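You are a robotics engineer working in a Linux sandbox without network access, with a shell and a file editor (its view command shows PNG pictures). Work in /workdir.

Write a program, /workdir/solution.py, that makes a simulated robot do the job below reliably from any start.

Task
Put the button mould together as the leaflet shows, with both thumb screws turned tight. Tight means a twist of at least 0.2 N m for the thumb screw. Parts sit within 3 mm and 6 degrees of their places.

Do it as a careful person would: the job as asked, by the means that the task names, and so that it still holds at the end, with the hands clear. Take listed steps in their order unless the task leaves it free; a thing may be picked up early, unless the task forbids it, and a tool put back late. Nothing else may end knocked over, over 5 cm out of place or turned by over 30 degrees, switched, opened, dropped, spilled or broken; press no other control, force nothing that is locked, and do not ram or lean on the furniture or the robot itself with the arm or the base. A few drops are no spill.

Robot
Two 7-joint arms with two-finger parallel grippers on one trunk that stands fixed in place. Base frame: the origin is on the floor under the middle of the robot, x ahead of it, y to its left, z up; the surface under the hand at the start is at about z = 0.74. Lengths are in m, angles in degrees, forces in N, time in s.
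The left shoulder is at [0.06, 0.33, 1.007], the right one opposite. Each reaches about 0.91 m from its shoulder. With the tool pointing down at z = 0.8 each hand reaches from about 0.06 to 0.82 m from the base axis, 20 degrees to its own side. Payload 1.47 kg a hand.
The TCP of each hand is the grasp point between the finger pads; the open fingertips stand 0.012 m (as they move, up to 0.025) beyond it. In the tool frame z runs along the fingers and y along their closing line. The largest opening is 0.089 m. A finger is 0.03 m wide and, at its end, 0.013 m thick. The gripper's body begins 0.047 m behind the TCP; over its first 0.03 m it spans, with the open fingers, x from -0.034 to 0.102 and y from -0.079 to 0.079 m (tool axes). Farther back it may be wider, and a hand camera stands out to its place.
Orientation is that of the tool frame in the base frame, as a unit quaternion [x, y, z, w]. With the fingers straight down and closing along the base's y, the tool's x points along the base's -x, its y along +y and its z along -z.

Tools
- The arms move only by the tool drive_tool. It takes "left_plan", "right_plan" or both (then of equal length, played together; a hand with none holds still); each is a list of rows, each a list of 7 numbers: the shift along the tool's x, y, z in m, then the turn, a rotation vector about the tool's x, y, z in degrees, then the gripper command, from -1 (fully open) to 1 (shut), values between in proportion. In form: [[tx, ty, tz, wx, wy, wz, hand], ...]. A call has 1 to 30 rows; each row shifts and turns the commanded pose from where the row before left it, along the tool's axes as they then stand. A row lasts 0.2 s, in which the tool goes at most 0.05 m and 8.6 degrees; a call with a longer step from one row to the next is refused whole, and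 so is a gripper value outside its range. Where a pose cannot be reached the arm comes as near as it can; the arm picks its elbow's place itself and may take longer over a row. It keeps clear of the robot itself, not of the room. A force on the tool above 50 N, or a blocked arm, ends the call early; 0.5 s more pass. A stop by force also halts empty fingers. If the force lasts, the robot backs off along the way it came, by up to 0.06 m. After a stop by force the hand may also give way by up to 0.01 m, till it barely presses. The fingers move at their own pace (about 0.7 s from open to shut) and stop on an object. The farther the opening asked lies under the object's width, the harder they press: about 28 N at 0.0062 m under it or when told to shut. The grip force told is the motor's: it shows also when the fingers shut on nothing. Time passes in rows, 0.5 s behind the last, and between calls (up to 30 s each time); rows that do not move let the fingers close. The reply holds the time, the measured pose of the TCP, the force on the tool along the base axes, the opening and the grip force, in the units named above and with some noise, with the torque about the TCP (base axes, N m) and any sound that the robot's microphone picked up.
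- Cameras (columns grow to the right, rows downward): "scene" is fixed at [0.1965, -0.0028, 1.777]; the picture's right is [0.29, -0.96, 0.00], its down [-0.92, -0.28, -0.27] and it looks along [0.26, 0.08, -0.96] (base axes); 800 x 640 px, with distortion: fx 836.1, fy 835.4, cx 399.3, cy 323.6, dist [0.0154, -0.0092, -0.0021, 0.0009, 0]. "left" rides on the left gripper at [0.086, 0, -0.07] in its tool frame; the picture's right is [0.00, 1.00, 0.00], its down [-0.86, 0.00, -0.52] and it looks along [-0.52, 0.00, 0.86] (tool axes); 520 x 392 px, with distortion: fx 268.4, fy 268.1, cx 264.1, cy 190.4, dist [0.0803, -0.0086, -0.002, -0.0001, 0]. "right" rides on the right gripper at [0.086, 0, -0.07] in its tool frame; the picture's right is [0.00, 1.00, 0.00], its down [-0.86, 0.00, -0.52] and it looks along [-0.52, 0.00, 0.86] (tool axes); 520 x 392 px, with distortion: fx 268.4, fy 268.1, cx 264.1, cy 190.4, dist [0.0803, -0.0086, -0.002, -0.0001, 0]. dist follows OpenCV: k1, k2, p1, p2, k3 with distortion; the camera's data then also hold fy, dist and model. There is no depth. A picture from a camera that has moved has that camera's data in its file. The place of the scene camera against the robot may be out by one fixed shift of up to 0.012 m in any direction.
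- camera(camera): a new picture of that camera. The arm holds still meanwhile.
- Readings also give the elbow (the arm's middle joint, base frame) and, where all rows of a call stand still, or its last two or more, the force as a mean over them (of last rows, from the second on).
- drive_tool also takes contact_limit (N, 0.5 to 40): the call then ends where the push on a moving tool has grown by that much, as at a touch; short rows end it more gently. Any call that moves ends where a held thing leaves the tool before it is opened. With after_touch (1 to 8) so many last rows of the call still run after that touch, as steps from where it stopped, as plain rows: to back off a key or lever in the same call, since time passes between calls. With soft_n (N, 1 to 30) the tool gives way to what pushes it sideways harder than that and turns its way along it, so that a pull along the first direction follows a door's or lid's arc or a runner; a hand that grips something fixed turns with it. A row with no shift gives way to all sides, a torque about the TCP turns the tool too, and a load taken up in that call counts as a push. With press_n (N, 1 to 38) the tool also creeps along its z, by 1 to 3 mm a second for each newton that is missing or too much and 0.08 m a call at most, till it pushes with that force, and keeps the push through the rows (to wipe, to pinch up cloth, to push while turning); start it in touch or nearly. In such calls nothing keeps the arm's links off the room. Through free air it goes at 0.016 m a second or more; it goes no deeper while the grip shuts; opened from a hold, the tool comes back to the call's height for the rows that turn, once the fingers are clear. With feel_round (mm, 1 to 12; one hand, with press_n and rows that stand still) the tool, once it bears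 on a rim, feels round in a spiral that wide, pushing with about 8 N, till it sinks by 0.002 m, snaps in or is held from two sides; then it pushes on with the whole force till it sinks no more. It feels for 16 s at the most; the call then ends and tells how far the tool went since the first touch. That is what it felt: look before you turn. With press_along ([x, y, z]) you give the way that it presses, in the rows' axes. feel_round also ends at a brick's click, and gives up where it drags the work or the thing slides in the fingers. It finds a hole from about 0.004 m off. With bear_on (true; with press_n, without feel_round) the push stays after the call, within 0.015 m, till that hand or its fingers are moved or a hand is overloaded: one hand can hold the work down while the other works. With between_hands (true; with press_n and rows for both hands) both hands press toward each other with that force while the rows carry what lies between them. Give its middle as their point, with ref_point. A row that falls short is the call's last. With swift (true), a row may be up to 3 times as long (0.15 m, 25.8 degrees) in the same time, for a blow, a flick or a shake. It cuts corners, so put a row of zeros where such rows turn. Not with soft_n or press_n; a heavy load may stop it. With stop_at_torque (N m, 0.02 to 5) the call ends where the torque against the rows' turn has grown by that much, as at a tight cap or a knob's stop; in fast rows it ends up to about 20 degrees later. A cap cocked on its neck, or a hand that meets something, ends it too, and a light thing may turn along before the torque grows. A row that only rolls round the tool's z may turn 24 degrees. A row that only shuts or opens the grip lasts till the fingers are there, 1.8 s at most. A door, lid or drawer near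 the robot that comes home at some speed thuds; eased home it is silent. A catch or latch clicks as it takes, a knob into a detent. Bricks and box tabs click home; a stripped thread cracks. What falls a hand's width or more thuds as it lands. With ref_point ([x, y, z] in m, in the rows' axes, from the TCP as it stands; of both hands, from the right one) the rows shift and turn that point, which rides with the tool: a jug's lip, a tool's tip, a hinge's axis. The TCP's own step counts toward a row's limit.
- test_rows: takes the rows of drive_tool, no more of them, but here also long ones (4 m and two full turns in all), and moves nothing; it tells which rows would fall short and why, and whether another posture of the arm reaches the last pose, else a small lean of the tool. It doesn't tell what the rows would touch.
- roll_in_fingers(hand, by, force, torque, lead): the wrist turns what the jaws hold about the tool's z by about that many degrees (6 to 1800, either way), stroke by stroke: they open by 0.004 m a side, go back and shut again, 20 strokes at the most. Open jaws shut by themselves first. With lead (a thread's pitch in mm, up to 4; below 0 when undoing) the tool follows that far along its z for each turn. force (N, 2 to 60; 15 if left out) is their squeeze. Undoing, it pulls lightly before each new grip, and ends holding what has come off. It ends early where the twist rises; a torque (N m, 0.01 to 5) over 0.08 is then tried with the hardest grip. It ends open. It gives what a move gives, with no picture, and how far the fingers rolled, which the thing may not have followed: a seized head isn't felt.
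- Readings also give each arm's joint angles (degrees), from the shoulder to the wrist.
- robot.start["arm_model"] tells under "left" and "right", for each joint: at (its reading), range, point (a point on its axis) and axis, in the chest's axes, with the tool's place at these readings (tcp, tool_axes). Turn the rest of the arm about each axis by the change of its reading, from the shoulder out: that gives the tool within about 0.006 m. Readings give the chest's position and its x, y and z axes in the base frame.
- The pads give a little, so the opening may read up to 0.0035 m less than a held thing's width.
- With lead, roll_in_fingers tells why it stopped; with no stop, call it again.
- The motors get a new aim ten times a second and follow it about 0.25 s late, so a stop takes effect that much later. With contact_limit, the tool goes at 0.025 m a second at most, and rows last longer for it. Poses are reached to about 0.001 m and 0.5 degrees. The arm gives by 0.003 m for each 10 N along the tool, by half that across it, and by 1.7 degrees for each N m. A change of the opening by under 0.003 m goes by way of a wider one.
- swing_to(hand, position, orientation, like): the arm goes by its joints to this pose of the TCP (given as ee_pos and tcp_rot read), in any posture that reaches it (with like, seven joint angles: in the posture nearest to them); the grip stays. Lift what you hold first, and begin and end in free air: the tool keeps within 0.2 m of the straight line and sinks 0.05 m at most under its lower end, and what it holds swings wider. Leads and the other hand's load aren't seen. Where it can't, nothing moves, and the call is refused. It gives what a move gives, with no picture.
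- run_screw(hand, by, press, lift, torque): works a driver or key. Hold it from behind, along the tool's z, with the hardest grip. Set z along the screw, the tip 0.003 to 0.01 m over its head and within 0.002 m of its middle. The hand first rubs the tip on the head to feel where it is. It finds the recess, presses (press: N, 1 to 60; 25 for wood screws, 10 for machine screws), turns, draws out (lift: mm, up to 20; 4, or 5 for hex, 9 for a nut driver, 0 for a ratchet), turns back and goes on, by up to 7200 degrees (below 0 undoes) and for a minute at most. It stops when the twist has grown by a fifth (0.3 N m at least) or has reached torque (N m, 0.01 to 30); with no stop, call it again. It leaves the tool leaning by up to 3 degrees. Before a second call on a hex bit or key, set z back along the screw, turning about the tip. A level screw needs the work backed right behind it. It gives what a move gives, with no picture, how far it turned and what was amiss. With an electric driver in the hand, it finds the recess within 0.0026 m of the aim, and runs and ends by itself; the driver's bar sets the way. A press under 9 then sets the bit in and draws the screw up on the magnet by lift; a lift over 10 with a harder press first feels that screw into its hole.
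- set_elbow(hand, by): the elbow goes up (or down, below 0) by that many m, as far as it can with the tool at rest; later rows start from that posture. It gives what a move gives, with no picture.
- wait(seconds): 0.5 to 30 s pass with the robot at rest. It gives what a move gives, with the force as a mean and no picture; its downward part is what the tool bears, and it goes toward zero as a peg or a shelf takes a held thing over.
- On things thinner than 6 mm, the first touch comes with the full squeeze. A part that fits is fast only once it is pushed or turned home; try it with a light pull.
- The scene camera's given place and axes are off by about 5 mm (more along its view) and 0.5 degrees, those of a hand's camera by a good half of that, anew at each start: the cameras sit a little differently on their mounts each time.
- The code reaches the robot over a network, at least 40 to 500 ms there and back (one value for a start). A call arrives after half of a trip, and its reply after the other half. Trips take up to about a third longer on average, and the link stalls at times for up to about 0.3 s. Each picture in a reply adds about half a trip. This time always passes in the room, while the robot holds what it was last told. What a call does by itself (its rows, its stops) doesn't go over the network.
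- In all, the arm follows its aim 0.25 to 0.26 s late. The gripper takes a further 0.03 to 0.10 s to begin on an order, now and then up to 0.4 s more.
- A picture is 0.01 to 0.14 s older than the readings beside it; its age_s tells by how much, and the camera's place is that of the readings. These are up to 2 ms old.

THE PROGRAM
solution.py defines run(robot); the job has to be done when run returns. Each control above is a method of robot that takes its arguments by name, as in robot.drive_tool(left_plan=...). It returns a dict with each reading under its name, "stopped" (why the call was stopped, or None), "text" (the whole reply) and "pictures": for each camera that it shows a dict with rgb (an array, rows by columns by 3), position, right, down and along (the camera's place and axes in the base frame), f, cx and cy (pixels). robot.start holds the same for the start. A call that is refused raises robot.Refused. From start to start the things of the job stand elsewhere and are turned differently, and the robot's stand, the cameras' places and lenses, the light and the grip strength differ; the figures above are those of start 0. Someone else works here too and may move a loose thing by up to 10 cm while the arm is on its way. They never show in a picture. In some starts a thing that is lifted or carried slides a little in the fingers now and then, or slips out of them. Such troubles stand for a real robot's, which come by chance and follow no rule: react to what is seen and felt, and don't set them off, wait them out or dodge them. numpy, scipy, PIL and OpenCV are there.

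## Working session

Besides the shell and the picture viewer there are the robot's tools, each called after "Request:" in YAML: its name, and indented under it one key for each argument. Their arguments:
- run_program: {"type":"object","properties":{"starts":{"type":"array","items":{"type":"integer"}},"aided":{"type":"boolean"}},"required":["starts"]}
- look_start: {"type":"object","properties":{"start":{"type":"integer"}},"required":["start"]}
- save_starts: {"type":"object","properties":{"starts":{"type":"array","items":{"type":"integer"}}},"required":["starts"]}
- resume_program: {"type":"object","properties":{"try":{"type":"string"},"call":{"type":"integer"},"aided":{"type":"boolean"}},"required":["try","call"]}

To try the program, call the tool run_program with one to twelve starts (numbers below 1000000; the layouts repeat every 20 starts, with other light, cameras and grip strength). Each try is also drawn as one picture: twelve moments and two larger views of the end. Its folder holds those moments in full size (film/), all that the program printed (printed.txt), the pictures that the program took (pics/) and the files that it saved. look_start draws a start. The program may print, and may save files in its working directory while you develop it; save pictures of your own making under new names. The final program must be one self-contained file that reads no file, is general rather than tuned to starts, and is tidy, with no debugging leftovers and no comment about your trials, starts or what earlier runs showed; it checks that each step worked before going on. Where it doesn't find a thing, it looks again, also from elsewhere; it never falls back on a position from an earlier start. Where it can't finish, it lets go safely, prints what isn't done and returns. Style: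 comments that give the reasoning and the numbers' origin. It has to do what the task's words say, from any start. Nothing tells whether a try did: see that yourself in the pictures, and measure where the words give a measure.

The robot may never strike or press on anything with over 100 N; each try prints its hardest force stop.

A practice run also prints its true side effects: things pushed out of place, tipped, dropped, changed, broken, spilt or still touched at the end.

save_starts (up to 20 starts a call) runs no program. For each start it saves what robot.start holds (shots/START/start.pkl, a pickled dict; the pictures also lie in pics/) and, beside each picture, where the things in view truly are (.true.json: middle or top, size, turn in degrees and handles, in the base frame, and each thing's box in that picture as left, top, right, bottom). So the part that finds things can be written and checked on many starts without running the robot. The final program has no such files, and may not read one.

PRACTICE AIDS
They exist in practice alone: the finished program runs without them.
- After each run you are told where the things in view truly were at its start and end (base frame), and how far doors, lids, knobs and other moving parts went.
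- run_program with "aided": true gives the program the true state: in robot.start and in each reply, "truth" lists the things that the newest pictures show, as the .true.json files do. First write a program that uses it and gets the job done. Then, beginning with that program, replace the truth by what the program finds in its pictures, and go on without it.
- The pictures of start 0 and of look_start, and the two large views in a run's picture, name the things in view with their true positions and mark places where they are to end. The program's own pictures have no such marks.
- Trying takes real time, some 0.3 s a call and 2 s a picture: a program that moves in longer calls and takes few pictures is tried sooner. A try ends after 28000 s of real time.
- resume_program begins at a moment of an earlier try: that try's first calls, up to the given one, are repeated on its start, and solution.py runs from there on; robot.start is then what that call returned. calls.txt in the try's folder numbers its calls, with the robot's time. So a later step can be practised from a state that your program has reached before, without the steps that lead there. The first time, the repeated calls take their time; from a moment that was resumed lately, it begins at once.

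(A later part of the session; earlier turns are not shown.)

View /workdir/tmp/m.png

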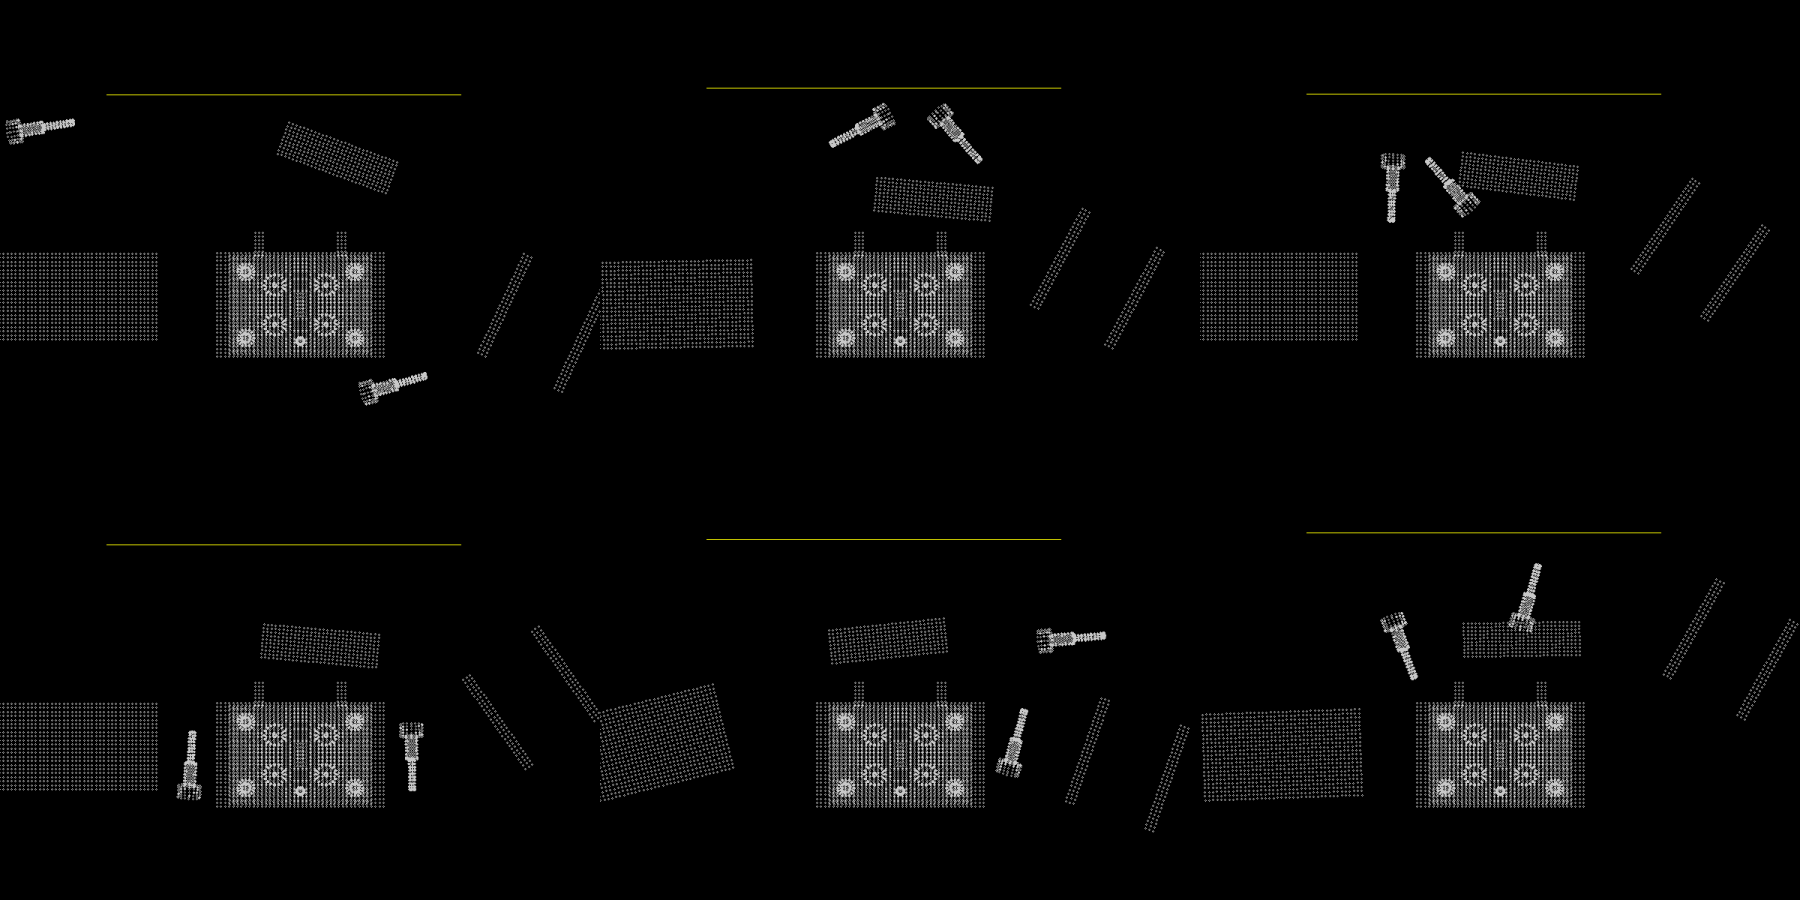

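```bash
cd /workdir; ls; wc -l src/*; cat build.py; cat harness.py; cat src/a_base.py src/b_things.py
```

```text
build.py
dev_log.py
dev_truth.py
dev_world.py
fake.py
geo0.py
geo1.py
geo2.py
harness.py
kin0.py
kin1.py
mont.py
pics
probe_work.py
runs
shots
solution.py
src
start0
tmp
   80 src/a_base.py
  133 src/b_things.py
  184 src/c_arm.py
  171 src/d_room.py
  105 src/e_plan.py
  302 src/f_view.py
  115 src/g_find.py
   86 src/h_hands.py
   66 src/i_survey.py
  240 src/j_job.py
 1482 total
import glob,sys
def source(dev=True):
    text=''.join(open(f).read() for f in sorted(glob.glob('/workdir/src/?_*.py')))
    return text if dev else ''.join(l for l in text.splitlines(True) if not l.rstrip().endswith('# DEV'))
def load():
    open('/workdir/tmp/built.py','w').write(source()+'\nNOTES=False\ndef note(*a):\n    if NOTES: print("NOTE",*a)\n'); sys.path.insert(0,'/workdir/tmp')
    import built; return built
if __name__=='__main__':
    dev='dev' in sys.argv
    open('/workdir/solution.py','w').write(source(dev)+(open('/workdir/harness.py').read() if dev else '')+''.join(open(f).read() for f in sys.argv[2:]))


# ================================================================ development only
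import pickle, sys, time, traceback
np.set_printoptions(suppress=True, precision=2, linewidth=200)
LOG = []

class Spy:
    def __init__(s, robot): s.r = robot; s.start = robot.start; s.Refused = robot.Refused; s.n = 0; s.f = open('trace.txt', 'w')
    def __getattr__(s, name):
        def call(**k):
            try: r = getattr(s.r, name)(**k)
            except s.Refused as e:
                print('  REFUSED', name, e, file=s.f, flush=True); raise
            s.n += 1
            LOG.append(dict(name=name, args=k, reply=dict(r), n=s.n))
            if name != 'camera':
                h = k.get('hand') or ('left' if 'left_plan' in k else 'right')
                opts = {a: (np.round(b, 2).tolist() if isinstance(b, list) else b) for a, b in k.items() if not a.endswith('_plan') and a not in ('position', 'orientation', 'hand', 'like', 'press_along')}
                print(f"  #{s.n} {name} {h} t={r['time']}", np.array(r[h + '_ee_pos']) * 1000, 'F', r[h + '_force'], 'o', r[h + '_opening'], opts, '|', r['stopped'] or '', {a: b for a, b in r.items() if 'sound' in a or 'hear' in a or 'first touch' in a or 'rolled' in a} or '', file=s.f, flush=True)
            else: print(f"  #{s.n} camera {k['camera']}", file=s.f, flush=True)
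            return r
        return call

def note(*a):
    print('NOTE', *a, file=SPY.f, flush=True)

_run = run
def run(robot):
    global SPY
    SPY = Spy(robot); t = time.time()
    try: _run(SPY)
    except Exception: traceback.print_exc(file=sys.stdout)
    pickle.dump([dict(name='start', reply=dict(robot.start), n=0)] + LOG, open('log.pkl', 'wb'))
    print('calls', SPY.n, 'sim', max([e['reply'].get('time', 0) for e in LOG] + [0]), 'real', round(time.time() - t), 'cpu', round(time.process_time()))
"""Assembles the button mould in the leaflet's order.

The base is fixed to the bench (step 1). Into it go the four cores (2), the locating pin (3) and
the four pillars (4); the springs go over the pillars (5), the stripper plate over all (6), and
the two thumb screws are turned tight (7).

Both hand cameras are first calibrated on the base's holes. Every part is then found in pictures,
gripped in a way that suits both its place and its seat, felt into the seat and checked there.
Lengths are in m, forces in N; poses are 4 x 4 matrices in the robot's base frame.
"""
from dataclasses import dataclass
from itertools import product

import cv2
import numpy as np
from scipy.ndimage import gaussian_filter1d
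from scipy.optimize import least_squares
from scipy.spatial import cKDTree
from scipy.spatial.transform import Rotation

X, Y, Z = np.eye(3)
BENCH = 0.74                    # the bench top, from the robot's data
SAFE = BENCH + 0.125            # what travels stays above this; the finished mould is 0.12 high


class Trouble(Exception):
    """A step did not work out; the text says what was seen or felt."""


# ---------------------------------------------------------------- poses

def unit(v):
    return v / np.linalg.norm(v, axis=-1, keepdims=True)


def shift(v):
    pose = np.eye(4)
    pose[:3, 3] = v
    return pose


def turn(axis, degrees):
    pose = np.eye(4)
    pose[:3, :3] = Rotation.from_rotvec(np.radians(degrees) * axis).as_matrix()
    return pose


def nudge(six):
    """The pose given by a shift and a rotation vector in radians."""
    pose = shift(six[:3])
    pose[:3, :3] = Rotation.from_rotvec(six[3:]).as_matrix()
    return pose


def carry(pose, points):
    """Points given in a pose's frame (or in each of a stack of poses), in the outer frame."""
    return points @ np.swapaxes(pose[..., :3, :3], -1, -2) + pose[..., None, :3, 3]


def along(foot, axis):
    """The pose of a round thing: z is its axis, and y lies level."""
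    level = np.cross(Z, axis)
    level = unit(level) if np.linalg.norm(level) > 1e-6 else Y
    pose = shift(foot)
    pose[:3, :3] = np.column_stack([np.cross(level, axis), level, axis])
    return pose


def lean_of(pose):
    """Degrees between a pose's z and the vertical."""
    return np.degrees(np.arccos(np.clip(pose[2, 2], -1, 1)))


def apart(a, b):
    """The level distance between two points."""
    return np.hypot(a[0] - b[0], a[1] - b[1])


inverse = np.linalg.inv
DOWN = turn(Y, 180)             # fingers straight down, closing along y


# ---------------------------------------------------------------- the things
# Sizes were measured in calibrated close-up pictures.

@dataclass(frozen=True, eq=False)
class Kind:
    """A round part. Heights count along its axis from the end that goes in first."""
    name: str
    count: int
    cue: str                    # its colour, see View.colour_cues
    profile: tuple              # (height, radius) from foot to top
    rims: tuple                 # the heights of the rims that show in its outline, its top face last
    width: float                # its diameter where it is gripped
    tips: float                 # how far down the fingertips come when it stands
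    pinch: float                # where it is pinched when it lies
    seat: float                 # the height of its foot over the base's face when it is home

    @property
    def length(self):
        return self.profile[-1][0]

    @property
    def face(self):
        return self.rims[-1]

    def radius(self, height):
        return np.interp(height, *np.transpose(self.profile))


CORE = Kind("core", 4, "copper",
            ((0, .0113), (.0007, .012), (.02, .012), (.0201, .0135), (.053, .0135), (.062, .0115),
             (.0621, .002), (.067, .002)), (.0007, .0201, .053, .062), .027, .029, .038, -.02)
PIN = Kind("locating pin", 1, "copper", ((0, .0044), (.0007, .005), (.059, .005), (.062, .0035)),
           (.0007, .059, .062), .01, .046, .048, -.02)
PILLAR = Kind("pillar", 4, "pale", ((0, .0054), (.0007, .006), (.069, .006), (.076, .0037)),
              (.0007, .069, .076), .012, .04, .052, -.02)
SPRING = Kind("spring", 4, "blue",
              ((0, .0075), (.001, .0095), (.0025, .0104), (.0195, .0104), (.021, .0095), (.022, .0075)),
              (.0025, .0195), .021, .006, .011, 0.)
SCREW = Kind("thumb screw", 2, "black",
             ((0, .0033), (.001, .0038), (.038, .0038), (.0381, .007), (.066, .007), (.0661, .0137),
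              (.08, .0137)), (.001, .0381, .0661, .08), .028, .066, .073, -.008)
KINDS = (CORE, PIN, PILLAR, SPRING, SCREW)


@dataclass(frozen=True, eq=False)
class Block:
    """A flat thing with holes. Its pose is the middle of its top face, y along its length."""
    name: str
    half: tuple                 # half its width and length
    top: float                  # the face's height over the bench
    holes: tuple                # (x, y, radius)


CORE_HOLES = tuple(product((-.024, .024), (-.031, .031)))
PILLAR_HOLES = tuple(product((-.04, .04), (-.066, .066)))
SCREW_HOLES = ((0, -.066), (0, .066))
PIN_HOLES = ((-.044, 0),)
SEATS = {CORE: CORE_HOLES, PIN: PIN_HOLES, PILLAR: PILLAR_HOLES, SPRING: PILLAR_HOLES,
         SCREW: SCREW_HOLES}
RACK_PLACES = tuple((-.028, .047 * k) for k in (-1.5, -.5, .5, 1.5))


def mould_holes(*radii):
    groups = (CORE_HOLES, PILLAR_HOLES, SCREW_HOLES, PIN_HOLES)
    return tuple((x, y, radius) for group, radius in zip(groups, radii) for x, y in group)


BASE = Block("base", (.06, .085), .04, mould_holes(.0121, .00615, .004, .00515))
PLATE = Block("stripper plate", (.056, .082), .022, mould_holes(.014, .0065, .00455, .00575))
RACK = Block("pillar rack", (.052, .095), .018, tuple((.028, y, .0125) for _, y in RACK_PLACES))
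STAND = Block("pin block", (.02, .07), .04, ((0, -.05, .005), (0, .05, .005)))
EYE_TOP = .037                  # the lifting eye's top over the plate's face
EYE_WIDTH = .008                # the thickness of its ring
PLATE_THICKNESS = .008
PLATE_SEAT = SPRING.length + PLATE_THICKNESS    # the plate's face over the base's, when home
LEAFLET_HALF, LEAFLET_HEIGHT, LEAFLET_LEAN = .215, .28, 28  # it leans back by that many degrees


@dataclass(eq=False)
class Part:
    kind: Kind
    pose: np.ndarray            # at its foot, z along its axis
    score: float = 1.           # how well the picture agreed with it

    def at(self, height):
        return self.pose[:3, 3] + height * self.pose[:3, 2]

    @property
    def middle(self):
        return self.at(self.kind.length / 2)

    @property
    def stands(self):
        return lean_of(self.pose) < 25


def rings(kind, count, step=None):
    """Rings of points round a part, as an array of heights by angles by 3."""
    heights = np.array(kind.profile)[:, 0]
    if step:
        heights = np.union1d(heights, np.arange(0, kind.length, step))
    angles = np.linspace(0, 2 * np.pi, count, endpoint=False)
    circle = np.column_stack([np.cos(angles), np.sin(angles), 0 * angles])
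    return kind.radius(heights)[:, None, None] * circle + heights[:, None, None] * Z


def box_points(low, high, step):
    """Points on the top and the sides of a box."""
    ticks = [np.linspace(a, b, int((b - a) / step) + 2) for a, b in zip(low, high)]
    grid = np.stack(np.meshgrid(*ticks), -1).reshape(-1, 3)
    return grid[(np.isclose(grid[:, :2], low[:2]) | np.isclose(grid[:, :2], high[:2])).any(1)
                | np.isclose(grid[:, 2], high[2])]


REST = np.vstack([box_points((-.066, y - .005, -PLATE.top), (.066, y + .005, -PLATE_THICKNESS), .005)
                  for y in (-.051, .051)])      # the two strips under the plate, in the plate's frame


def skin(thing):
    """Points on a thing's surface in its own frame, dense enough to stop a finger."""
    if isinstance(thing, Kind):
        return np.vstack([rings(thing, 16, .004).reshape(-1, 3), thing.length * Z])
    x, y = thing.half
    points = box_points((-x, -y, -thing.top), (x, y, 0), .005)
    if thing is BASE:           # its wider foot and the hose nipples at the back
        return np.vstack([points, box_points((-x - .003, -y - .016, -.04), (x + .003, y + .016, -.02), .005),
                          *(box_points((x, side - .005, -.03), (x + .027, side + .005, -.008), .005)
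                            for side in (-.05, .05))])
    if thing is PLATE:
        return np.vstack([points, box_points((-.014, -.004, 0), (.014, .004, EYE_TOP), .005)])
    return points
```

```bash
cd /workdir; cat src/c_arm.py src/d_room.py src/e_plan.py
```

```text
# ---------------------------------------------------------------- the arms

WIDEST = 0.089                  # the largest opening
PAD = 0.015                     # half a finger's width


def tip_of(opening):
    """How far the fingertips stand beyond the TCP: they swing on 55 mm links (12 to 25 mm)."""
    return np.sqrt(.055 ** 2 - (opening / 2 - .009) ** 2) - .03


def hand_boxes(narrow, wide):
    """Boxes (low corner, high corner) in the tool frame that hold the hand at these openings."""
    tip, inner, outer = max(tip_of(narrow), tip_of(wide)), narrow / 2, wide / 2
    boxes = [((-.034, -.05, -.15), (.034, .05, -.047)),             # body
             ((.034, -.016, -.115), (.115, .016, -.06))]            # camera and its stalk
    for thick, start, end in ((.007, .012, 0), (.013, .052, .012), (.035, .11, .052)):
        boxes.append(((-PAD, inner, tip - start), (PAD, outer + thick, tip - end)))
        boxes.append(((-PAD, -outer - thick, tip - start), (PAD, -inner, tip - end)))
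    return np.array(boxes)


def corners_of(boxes):
    return np.array([corner for box in boxes for corner in product(*box.T)])


class Arm:
    """One arm: its model, its latest readings and its simple moves."""

    # Joint 3 is held at each of these while the rest is solved; that spans the elbow's freedom.
    ELBOW_TURNS = np.radians([-90, -60, -40, -25, -12, 0, 12, 25, 40, 60, 90])

    def __init__(self, robot, readings, side):
        self.robot, self.readings, self.side = robot, readings, side
        self.outward = 1 if side == "left" else -1          # the arms mirror each other
        model = robot.start["arm_model"][side]
        chest = shift(robot.start["chest position"])
        chest[:3, :3] = np.transpose(robot.start["chest axes"])
        self.zero = np.radians(model["at"])
        self.limits = np.radians(model["range"])
        self.points = carry(chest, np.array(model["point"]))
        self.axes = unit(np.array(model["axis"]) @ chest[:3, :3].T)
        tool = shift(model["tcp"])
        tool[:3, :3] = Rotation.from_matrix(np.transpose(model["tool_axes"])).as_matrix()
        self.tool = chest @ tool
        picture = robot.start["pictures"][side]
        camera = shift(picture["position"])
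        camera[:3, :3] = Rotation.from_matrix(
            np.transpose([picture[axis] for axis in ("right", "down", "along")])).as_matrix()
        self.camera = inverse(self.pose) @ camera       # its given place in the tool frame
        self.mount = np.zeros(6)        # where it truly sits against that
        self.aim = WIDEST               # the opening asked for
        self.resting = self.joints      # the posture in which it waits while the other arm works
        self.load = np.zeros((0, 3))    # the outline of what it holds, in the tool frame

    # -- readings

    def read(self, name):
        return np.array(self.readings[f"{self.side}_{name}"], float)

    @property
    def pose(self):
        pose = shift(self.read("ee_pos"))
        pose[:3, :3] = Rotation.from_quat(self.read("tcp_rot")).as_matrix()
        return pose

    @property
    def joints(self):
        return np.radians(self.read("joint angles"))

    @property
    def opening(self):
        return float(self.read("opening"))

    # -- model; each takes a stack of postures

    def forward(self, joints):
        """The tool's poses, and a point on each joint's axis with its direction."""
        spin, slide = np.tile(np.eye(3), (len(joints), 1, 1)), np.zeros((len(joints), 3))
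        points, axes = [], []
        for point, axis, angle in zip(self.points, self.axes, (joints - self.zero).T):
            points.append(spin @ point + slide)
            axes.append(spin @ axis)
            spin = spin @ Rotation.from_rotvec(angle[:, None] * axis).as_matrix()
            slide = points[-1] - spin @ point
        moved = np.tile(np.eye(4), (len(joints), 1, 1))
        moved[:, :3, :3], moved[:, :3, 3] = spin, slide
        return moved @ self.tool, np.stack(points, 1), np.stack(axes, 1)

    def follow(self, joints, goals, rounds, free=np.ones(7)):
        """Least joint steps toward the goals, as drive_tool takes them; and which got there."""
        for _ in range(rounds):
            poses, points, axes = self.forward(joints)
            twist = Rotation.from_matrix(goals[:, :3, :3] @ np.swapaxes(poses[:, :3, :3], 1, 2))
            error = np.hstack([goals[:, :3, 3] - poses[:, :3, 3], twist.as_rotvec()])
            effect = np.dstack([np.cross(axes, poses[:, None, :3, 3] - points), axes]) * free[:, None]
            square = np.swapaxes(effect, 1, 2) @ effect + 1e-5 * np.eye(6)
            step = (effect @ np.linalg.solve(square, error[..., None]))[..., 0]
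            joints = joints + step / np.maximum(1, abs(step).max(1, keepdims=True) / .4)
        return joints, abs(error).max(1) < 5e-4

    def postures(self, goals):
        """For each goal one posture per elbow turn, as one stack; and which reach their goal."""
        goals = np.repeat(goals, len(self.ELBOW_TURNS), 0)
        wrist = goals[:, :3, 3] - .25 * goals[:, :3, 2] - self.points[0]
        joints = np.tile(np.radians([0., 0, 0, 120, 0, 60, 0]), (len(goals), 1))
        joints[:, 2] = np.resize(self.ELBOW_TURNS, len(goals))
        joints[:, 0] = -self.outward * np.arctan2(wrist[:, 1], wrist[:, 0]) - joints[:, 2]
        poses, _, axes = self.forward(joints)
        joints[:, 6] = np.arctan2((np.cross(poses[:, :3, 1], goals[:, :3, 1]) * axes[:, 6]).sum(1),
                                  (poses[:, :3, 1] * goals[:, :3, 1]).sum(1))
        joints, reached = self.follow(joints, goals, 14, np.array([1., 1, 0, 1, 1, 1, 1]))
        return (joints + np.pi) % (2 * np.pi) - np.pi, reached

    def within_limits(self, joints):
        """Off the joints' stops, and short of a stretched elbow (23 degrees), where it jerks."""
        spare = np.radians([6, 6, 6, 3, 6, 6, 8])
        inside = (joints > self.limits[:, 0] + spare) & (joints < self.limits[:, 1] - spare)
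        return inside.all(1) & (joints[:, 3] > np.radians(45))

    def balls(self, joints):
        """Balls that cover the arm from the elbow to the gripper's body: centres and radii.

        Their places were fitted to the arm's outline in pictures. The elbow's housing and the
        forearm's bow both stand out to the arm's own side.
        """
        poses, points, axes = self.forward(joints)
        elbow, wrist = points[:, 3], points[:, 5]
        hinge, bow = self.outward * axes[:, 3], self.outward * axes[:, 5]
        back = axes[:, 4] * np.sign(((elbow - wrist) * axes[:, 4]).sum(1, keepdims=True))
        balls = [(elbow, .05), (elbow + .07 * hinge, .05), (wrist + .3 * back + .045 * hinge, .052),
                 (wrist + .24 * back, .05), (wrist + .18 * back, .048),
                 (wrist + .13 * back + .03 * bow, .04), (wrist + .07 * back + .065 * bow, .036),
                 (wrist + .06 * bow, .046), (wrist, .046), (wrist - .04 * bow, .046)]
        balls += [(poses[:, :3, 3] - k * poses[:, :3, 2], .046) for k in (.28, .24, .2, .16)]
        return np.stack([centre for centre, _ in balls], 1), np.array([r for _, r in balls])

    # -- moves

    def call(self, control, **arguments):
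        reply = getattr(self.robot, control)(**arguments)
        self.readings.update({name: value for name, value in reply.items()
                              if name.startswith(("left_", "right_"))})
        return reply

    def drive(self, steps, **options):
        rows = [[*map(float, step), 1 - 2 * self.aim / WIDEST] for step in steps]
        return self.call("drive_tool", **{f"{self.side}_plan": rows}, **options)

    def line(self, goal, pace=.03, **options):
        """A straight move from the measured pose, `pace` per row. Tells why it stopped, if it did."""
        start = self.pose
        way = goal[:3, 3] - start[:3, 3]
        twist = Rotation.from_matrix(start[:3, :3].T @ goal[:3, :3]).as_rotvec(degrees=True)
        if np.linalg.norm(twist) < .25:     # the readings' last digit is 0.11 degrees
            twist = 0 * twist
        count = int(min(30, max(np.linalg.norm(way) / pace, np.linalg.norm(twist) / 8) + 1))
        spins = start[:3, :3] @ Rotation.from_rotvec(
            np.outer(np.arange(count) / count, twist), degrees=True).as_matrix()
        return self.drive([[*(way @ spin / count), *(twist / count)] for spin in spins],
                          **options)["stopped"]

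    def settle(self, goal, within=.0006, tries=3):
        """Works off what a move left over. Small steps overshoot, so each takes only a share."""
        for _ in range(tries):
            error = goal[:3, 3] - self.pose[:3, 3]
            if np.hypot(*error[:2]) < within and abs(error[2]) < .0012:
                return
            self.line(shift(-error * (.4 if np.linalg.norm(error) < .0015 else .15)) @ goal)

    def rise(self, height, pace=.03, **options):
        return self.line(shift(height * Z) @ self.pose, pace, **options)

    def fingers(self, opening):
        self.aim = opening
        self.drive([np.zeros(6)])
        return self.opening

    def swing(self, joints, goal):
        return self.call("swing_to", hand=self.side, position=goal[:3, 3].tolist(),
                         orientation=Rotation.from_matrix(goal[:3, :3]).as_quat().tolist(),
                         like=np.degrees(joints).tolist())["stopped"]


# ---------------------------------------------------------------- keeping clear

class Room:
    """What is known of the bench, and how much room a hand or an arm has there."""

    def __init__(self, arms):
        self.arms = arms
        self.blocks = {}                # the pose of each flat thing
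        self.loose, self.fitted = [], []
        self.rest = np.zeros((0, 3))    # points on the strips on which the plate lay
        self.leaflet = None             # the middle of its lower edge, x pointing behind it
        self.front = .2                 # the bench's near edge
        # Until the wall on the left is seen: the left arm's shoulder surely has room to turn.
        self.wall = .45
        self.neighbour = -.45           # where the next workplace begins on the right

    def seat(self, kind, hole):
        return self.blocks[BASE] @ shift((*hole, kind.seat))

    def missing(self, kind):
        return kind.count - sum(part.kind is kind for part in self.loose + self.fitted)

    @property
    def window(self):
        """The corners of the part of the bench where the job's things can be."""
        return (self.front, self.neighbour), (self.front + .6, self.wall)

    def shapes(self, without=None, parts=True):
        """The leaflet, the blocks and the fitted parts as convex clouds of points."""
        back = LEAFLET_HEIGHT * np.tan(np.radians(LEAFLET_LEAN))
        section = ((0, 0), (back, LEAFLET_HEIGHT), (back + .05, LEAFLET_HEIGHT), (back + .05, 0))
        shapes = [carry(self.leaflet, np.array([(x, side * LEAFLET_HALF, z)
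                                                for (x, z), side in product(section, (-1, 1))]))]
        shapes += [carry(pose, skin(block)) for block, pose in self.blocks.items() if block is not without]
        return shapes + [carry(part.pose, skin(part.kind)) for part in self.fitted if parts]

    def block_at(self, point, margin=0.):
        """The block that lies under or over a point, if one does."""
        return next((block for block, pose in self.blocks.items()
                     if (abs(carry(inverse(pose), point[None])[0, :2]) < np.add(block.half, margin)).all()), None)

    def floor_at(self, point):
        block = self.block_at(point)
        return self.blocks[block][2, 3] if block else BENCH

    def cloud(self, without=None):
        """Points on everything on the bench."""
        points = [carry(pose, skin(block)) for block, pose in self.blocks.items() if block is not without]
        points += [carry(part.pose, skin(part.kind)) for part in self.loose + self.fitted
                   if part is not without]
        return np.vstack([*points, self.rest])

    def free_spots(self, cloud):
        """Places on the bench with room for a hand all round, the handiest first."""
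        (x0, y0), (x1, y1) = self.window
        spots = np.array([*product(np.arange(x0 + .08, x1, .02), np.arange(y0 + .1, y1, .02), [BENCH])])
        room = np.minimum(self.gap_to_walls(spots) - .04, cKDTree(cloud[:, :2]).query(spots[:, :2])[0])
        # Both hands work best about 0.45 ahead and 0.2 to their own side.
        worth = np.minimum(room, .08) - .1 * np.hypot(spots[:, 0] - .45, abs(spots[:, 1]) - .2)
        chosen = []
        for k in np.argsort(-worth):
            if room[k] > .045 and all(apart(spots[k], spot) > .07 for spot in chosen):
                chosen.append(spots[k])
        return chosen[:5]

    def gap_to_walls(self, points):
        """The distance of points from the wall, the next workplace and the leaflet with all behind it."""
        over = points[..., 2] - BENCH - LEAFLET_HEIGHT          # nothing on the bench is taller
        gap = np.minimum(self.wall - points[..., 1], np.maximum(over, points[..., 1] - self.neighbour))
        if self.leaflet is None:        # until it is seen, it may stand anywhere well ahead
            return np.minimum(gap, np.maximum(over, .5 - points[..., 0]))
        x, y, z = np.moveaxis((points - self.leaflet[:3, 3]) @ self.leaflet[:3, :3], -1, 0)
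        lean = np.radians(LEAFLET_LEAN)
        faces = [z * np.sin(lean) - x * np.cos(lean), abs(y) - LEAFLET_HALF, over]
        return np.minimum(gap, np.maximum.reduce(faces))

    def arm_gap(self, arm, joints, outline, now=False):
        """For each posture the least room of the arm, and of `outline` in its tool frame.

        The other arm is taken as it stands `now`, or else as resting.
        """
        centres, radii = arm.balls(joints)
        hand = carry(arm.forward(joints)[0], outline)
        points = np.concatenate([centres, hand], 1)
        radii = np.concatenate([radii, np.zeros(len(outline))])
        gap = self.gap_to_walls(points)
        # The trunk's mast stands just behind the robot's middle.
        gap = np.minimum(gap, np.hypot(points[..., 0] + .05, points[..., 1]) - .1)
        for other in self.arms:
            # Each arm stands on a column that widens at the shoulder.
            x, y, z = np.moveaxis(points - other.points[0], -1, 0)
            column = np.maximum(np.hypot(x, y) - np.where(z > -.1, .1, .07), z - .06)
            first = 7 if other is arm else 0            # its own elbow belongs there
            gap[:, first:] = np.minimum(gap, column)[:, first:]
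            if other is not arm:
                posture = (other.joints if now else other.resting)[None]
                theirs, sizes = other.balls(posture)
                theirs = np.vstack([theirs[0], carry(other.forward(posture)[0][0], -.05 * Z[None])])
                spans = np.linalg.norm(points[:, :, None] - theirs, axis=-1) - np.append(sizes, .12)
                gap = np.minimum(gap, spans.min(2) - .02)
        gap[:, :centres.shape[1]] = np.minimum(gap[:, :centres.shape[1]], centres[..., 2] - SAFE + .02)
        return (gap - radii).min(1)

    def hand_gap(self, poses, boxes, cloud):
        """For each tool pose the least room between the hand and the things on the bench."""
        near = cloud[np.linalg.norm(cloud - poses[:, :3, 3].mean(0), axis=1) < .2]
        middles, halves = boxes.mean(1), np.diff(boxes, axis=1)[:, 0] / 2
        gaps = np.full(len(poses), .05)
        for k, pose in enumerate(poses):
            if len(near):
                beyond = abs(carry(inverse(pose), near)[:, None] - middles) - halves
                gaps[k] = min(.05, np.linalg.norm(np.maximum(beyond, 0), axis=2).min())
        # The bench itself is known to a fraction of a mm, so it gets 3 mm of credit.
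        return np.minimum(gaps, carry(poses, corners_of(boxes))[..., 2].min(1) - BENCH + .003)

    def path_is_free(self, arm, postures):
        """Whether swings through these postures keep clear, or as clear as their ends are."""
        outline = np.vstack([corners_of(hand_boxes(arm.opening, arm.opening)), arm.load])
        path = np.vstack([np.linspace(a, b, int(abs(b - a).max() / .07) + 2)
                          for a, b in zip(postures, postures[1:])])
        gaps = self.arm_gap(arm, path, outline, now=True)
        lowest = carry(arm.forward(path)[0], outline)[..., 2].min(1)
        return (gaps.min() > min(.012, gaps[0], gaps[-1]) - .002
                and lowest.min() > min(SAFE, lowest[0], lowest[-1]) - .008)

    def route(self, arm, goal):
        """Postures to swing through to a goal posture: straight, else by way of open air."""
        start = arm.joints
        if self.path_is_free(arm, [start, goal]):
            return [goal]
        ends = arm.forward(np.array([start, goal]))[0][:, :3, 3]
        high = max(BENCH + .25, ends[:, 2].max())
        spots = [(*ends.mean(0)[:2], high), (.45, .12 * arm.outward, high),
                 (.4, .2 * arm.outward, high + .08), (.5, 0, high + .08)]
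        vias, reached = arm.postures(np.array([shift(spot) @ turn(Z, 180) @ DOWN for spot in spots]))
        vias = vias[reached & arm.within_limits(vias)]
        routes = []
        for via in vias:        # the wrist is turned on the way there, on the way on, or in between
            first, last = np.append(via[:6], start[6]), np.append(via[:6], goal[6])
            routes += [[(first + last) / 2], [first], [last], [first, last]]
        routes.sort(key=lambda route: len(route) * .5
                    + abs(np.diff([start, *route, goal], axis=0)).max(1).sum())
        return next(([*route, goal] for route in routes
                     if self.path_is_free(arm, [start, *route, goal])), None)

    def stances(self, arm, lows, highs, outline, start):
        """Postures at the high poses from which the arm can also go straight to the low ones.

        Gives (cost, index of the pose, posture), best first. The cost counts the joints' way
        from `start`, a low elbow, a twisted wrist and want of room.
        """
        joints, good = arm.postures(highs)
        which = np.repeat(np.arange(len(highs)), len(arm.ELBOW_TURNS))
        good &= arm.within_limits(joints)
        joints, which = joints[good], which[good]
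        if not len(joints):
            return []
        lower, good = joints, np.ones(len(joints), bool)
        gap = self.arm_gap(arm, joints, outline)
        for share in (.5, 1):
            lower, reached = arm.follow(lower, (highs + share * (lows - highs))[which], 5)
            good &= reached & arm.within_limits(lower)
            gap = np.minimum(gap, self.arm_gap(arm, lower, outline))
        good &= (gap > .008) & (abs(lower - joints).max(1) < 1)
        _, points, axes = arm.forward(lower)
        cost = (abs(joints - start) @ (.15, .1, .15, .1, .1, .1, .12) + 3 * axes[:, 3, 2] ** 2
                + .3 * abs(lower[:, 4]) + .15 * abs(lower[:, 2]) + 60 * np.maximum(.03 - gap, 0)
                + 2 * np.maximum(np.radians(65) - lower[:, 3], 0))
        return [(cost[k], which[k], joints[k]) for k in np.argsort(cost) if good[k]]


# ---------------------------------------------------------------- choosing a grip

DEEP = .010                     # a standing part's axis crosses the pads this far from their tips
EVERY_WAY = np.arange(0, 360, 15)


@dataclass(eq=False)
class Reach:
    """One end of a carry: where the thing is, the tool's pose there and above, and the posture."""
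    arm: Arm
    hold: np.ndarray            # the tool's pose in the thing's frame
    thing: np.ndarray
    high: np.ndarray
    joints: np.ndarray
    opening: float              # as wide as the neighbours allow
    cost: float

    @property
    def low(self):
        return self.thing @ self.hold


def standing_holds(kind):
    """Ways to hold an upright part, each with a penalty. The tool leans only to gain reach."""
    asides = (0, .006, -.006) if kind is PIN else (0,)      # the pin's seat is close to two cores
    for tilt, aside in product((0, 15, -15, 30, -30), asides):
        angle = np.radians(tilt)
        height = kind.tips + DEEP * np.cos(angle) + PAD * abs(np.sin(angle))
        yield (abs(tilt) / 10 + 20 * abs(aside), shift(height * Z) @ turn(Y, tilt) @ DOWN
               @ shift((aside, 0, DEEP - tip_of(kind.width))))


def lying_holds(part, tilts):
    """Ways to hold a lying part with the tool at these angles to its axis, each with a penalty.

    The fingers' lowest corner stays 2 mm over the bench. The part's axis then cuts a chord from
    the pads; the chord's middle is put at the pinch, and a short chord holds badly.
    """
    kind = part.kind
    pad = np.array([(x, 0, tip_of(kind.width) - z)
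                    for x, z in product(np.linspace(-PAD, PAD, 61), np.linspace(0, .03, 61))])
    for tilt, flip in product(tilts, (0, 180)):
        hold = shift(kind.pinch * Z) @ turn(Y, -tilt) @ DOWN @ turn(Z, flip)
        points = carry(hold, pad)
        lowest = points[carry(part.pose, points)[:, 2].argmin(), 0]
        depth = min(kind.width / 2 - .002, .011)
        chord = pad[abs(points[:, 0] - lowest + depth) < .0004]
        length = np.linalg.norm(np.ptp(chord, axis=0))
        yield (abs(tilt - 42) / 15 + 150 * max(0, .015 - length), hold @ shift(-chord.mean(0)))


def best_reach(room, arm, thing, poses, hold, cloud, start, margins, lift):
    """The best of these poses of a thing at which to take or leave it with this hold.

    The hand comes straight down by at least `lift`, its fingers a margin wider than the thing on
    either side. It needs 1.5 mm of room, and less than 6 mm counts against a pose.
    """
    width = EYE_WIDTH if thing is PLATE else thing.width
    lows = poses @ hold
    shoulder = np.linalg.norm(lows[:, :3, 3] - .3 * lows[:, :3, 2] - arm.points[0], axis=1)
    poses, lows = poses[shoulder < .8], lows[shoulder < .8]
    if not len(poses):
        return None
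    penalties, openings = np.full(len(lows), np.inf), np.zeros(len(lows))
    for rank, margin in enumerate(margins):
        todo = penalties > .4 * rank
        if todo.any():
            boxes = hand_boxes(width, width + 2 * margin)
            gaps = np.min([room.hand_gap(shift(up * Z) @ lows[todo], boxes, cloud)
                           for up in (0, .03)], axis=0)
            penalty = np.where(gaps > .0015, .4 * rank + 500 * np.maximum(.006 - gaps, 0), np.inf)
            openings[todo] = np.where(penalty < penalties[todo], width + 2 * margin, openings[todo])
            penalties[todo] = np.minimum(penalty, penalties[todo])
    free = np.flatnonzero(penalties < np.inf)
    if not len(free):
        return None
    rise = max(lift, SAFE - poses[0, 2, 3] + (PLATE_THICKNESS if thing is PLATE else 0))
    highs = shift(rise * Z) @ lows[free]
    outline = corners_of(hand_boxes(width, width + 2 * margins[0]))
    found = [Reach(arm, hold, poses[free[k]], highs[k], joints, openings[free[k]],
                   cost + penalties[free[k]])
             for cost, k, joints in room.stances(arm, lows[free], highs, outline, start)]
    return min(found, key=lambda reach: reach.cost, default=None)


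def spun(pose, angles=EVERY_WAY):
    """A pose turned about its own axis: a round part looks the same in each of these."""
    return np.array([pose @ turn(Z, angle) for angle in angles])


def plan_carry(room, thing, sources, targets, holds, cloud, arms):
    """The hand and the hold that suit both ends of a carry best: a Reach for each, or None."""
    best, least = None, np.inf
    for (penalty, hold), arm in product(sorted(holds, key=lambda hold: hold[0]), arms):
        if penalty + .5 > least:
            break
        take = best_reach(room, arm, thing, sources, hold, cloud, arm.joints, (.011, .007, .004), .1)
        if take is None or penalty + take.cost > least:
            continue
        leave = best_reach(room, arm, thing, targets, hold, cloud, take.joints, (.004, .0025), .1)
        if leave is not None and penalty + take.cost + leave.cost < least:
            best, least = (take, leave), penalty + take.cost + leave.cost
    return best
```

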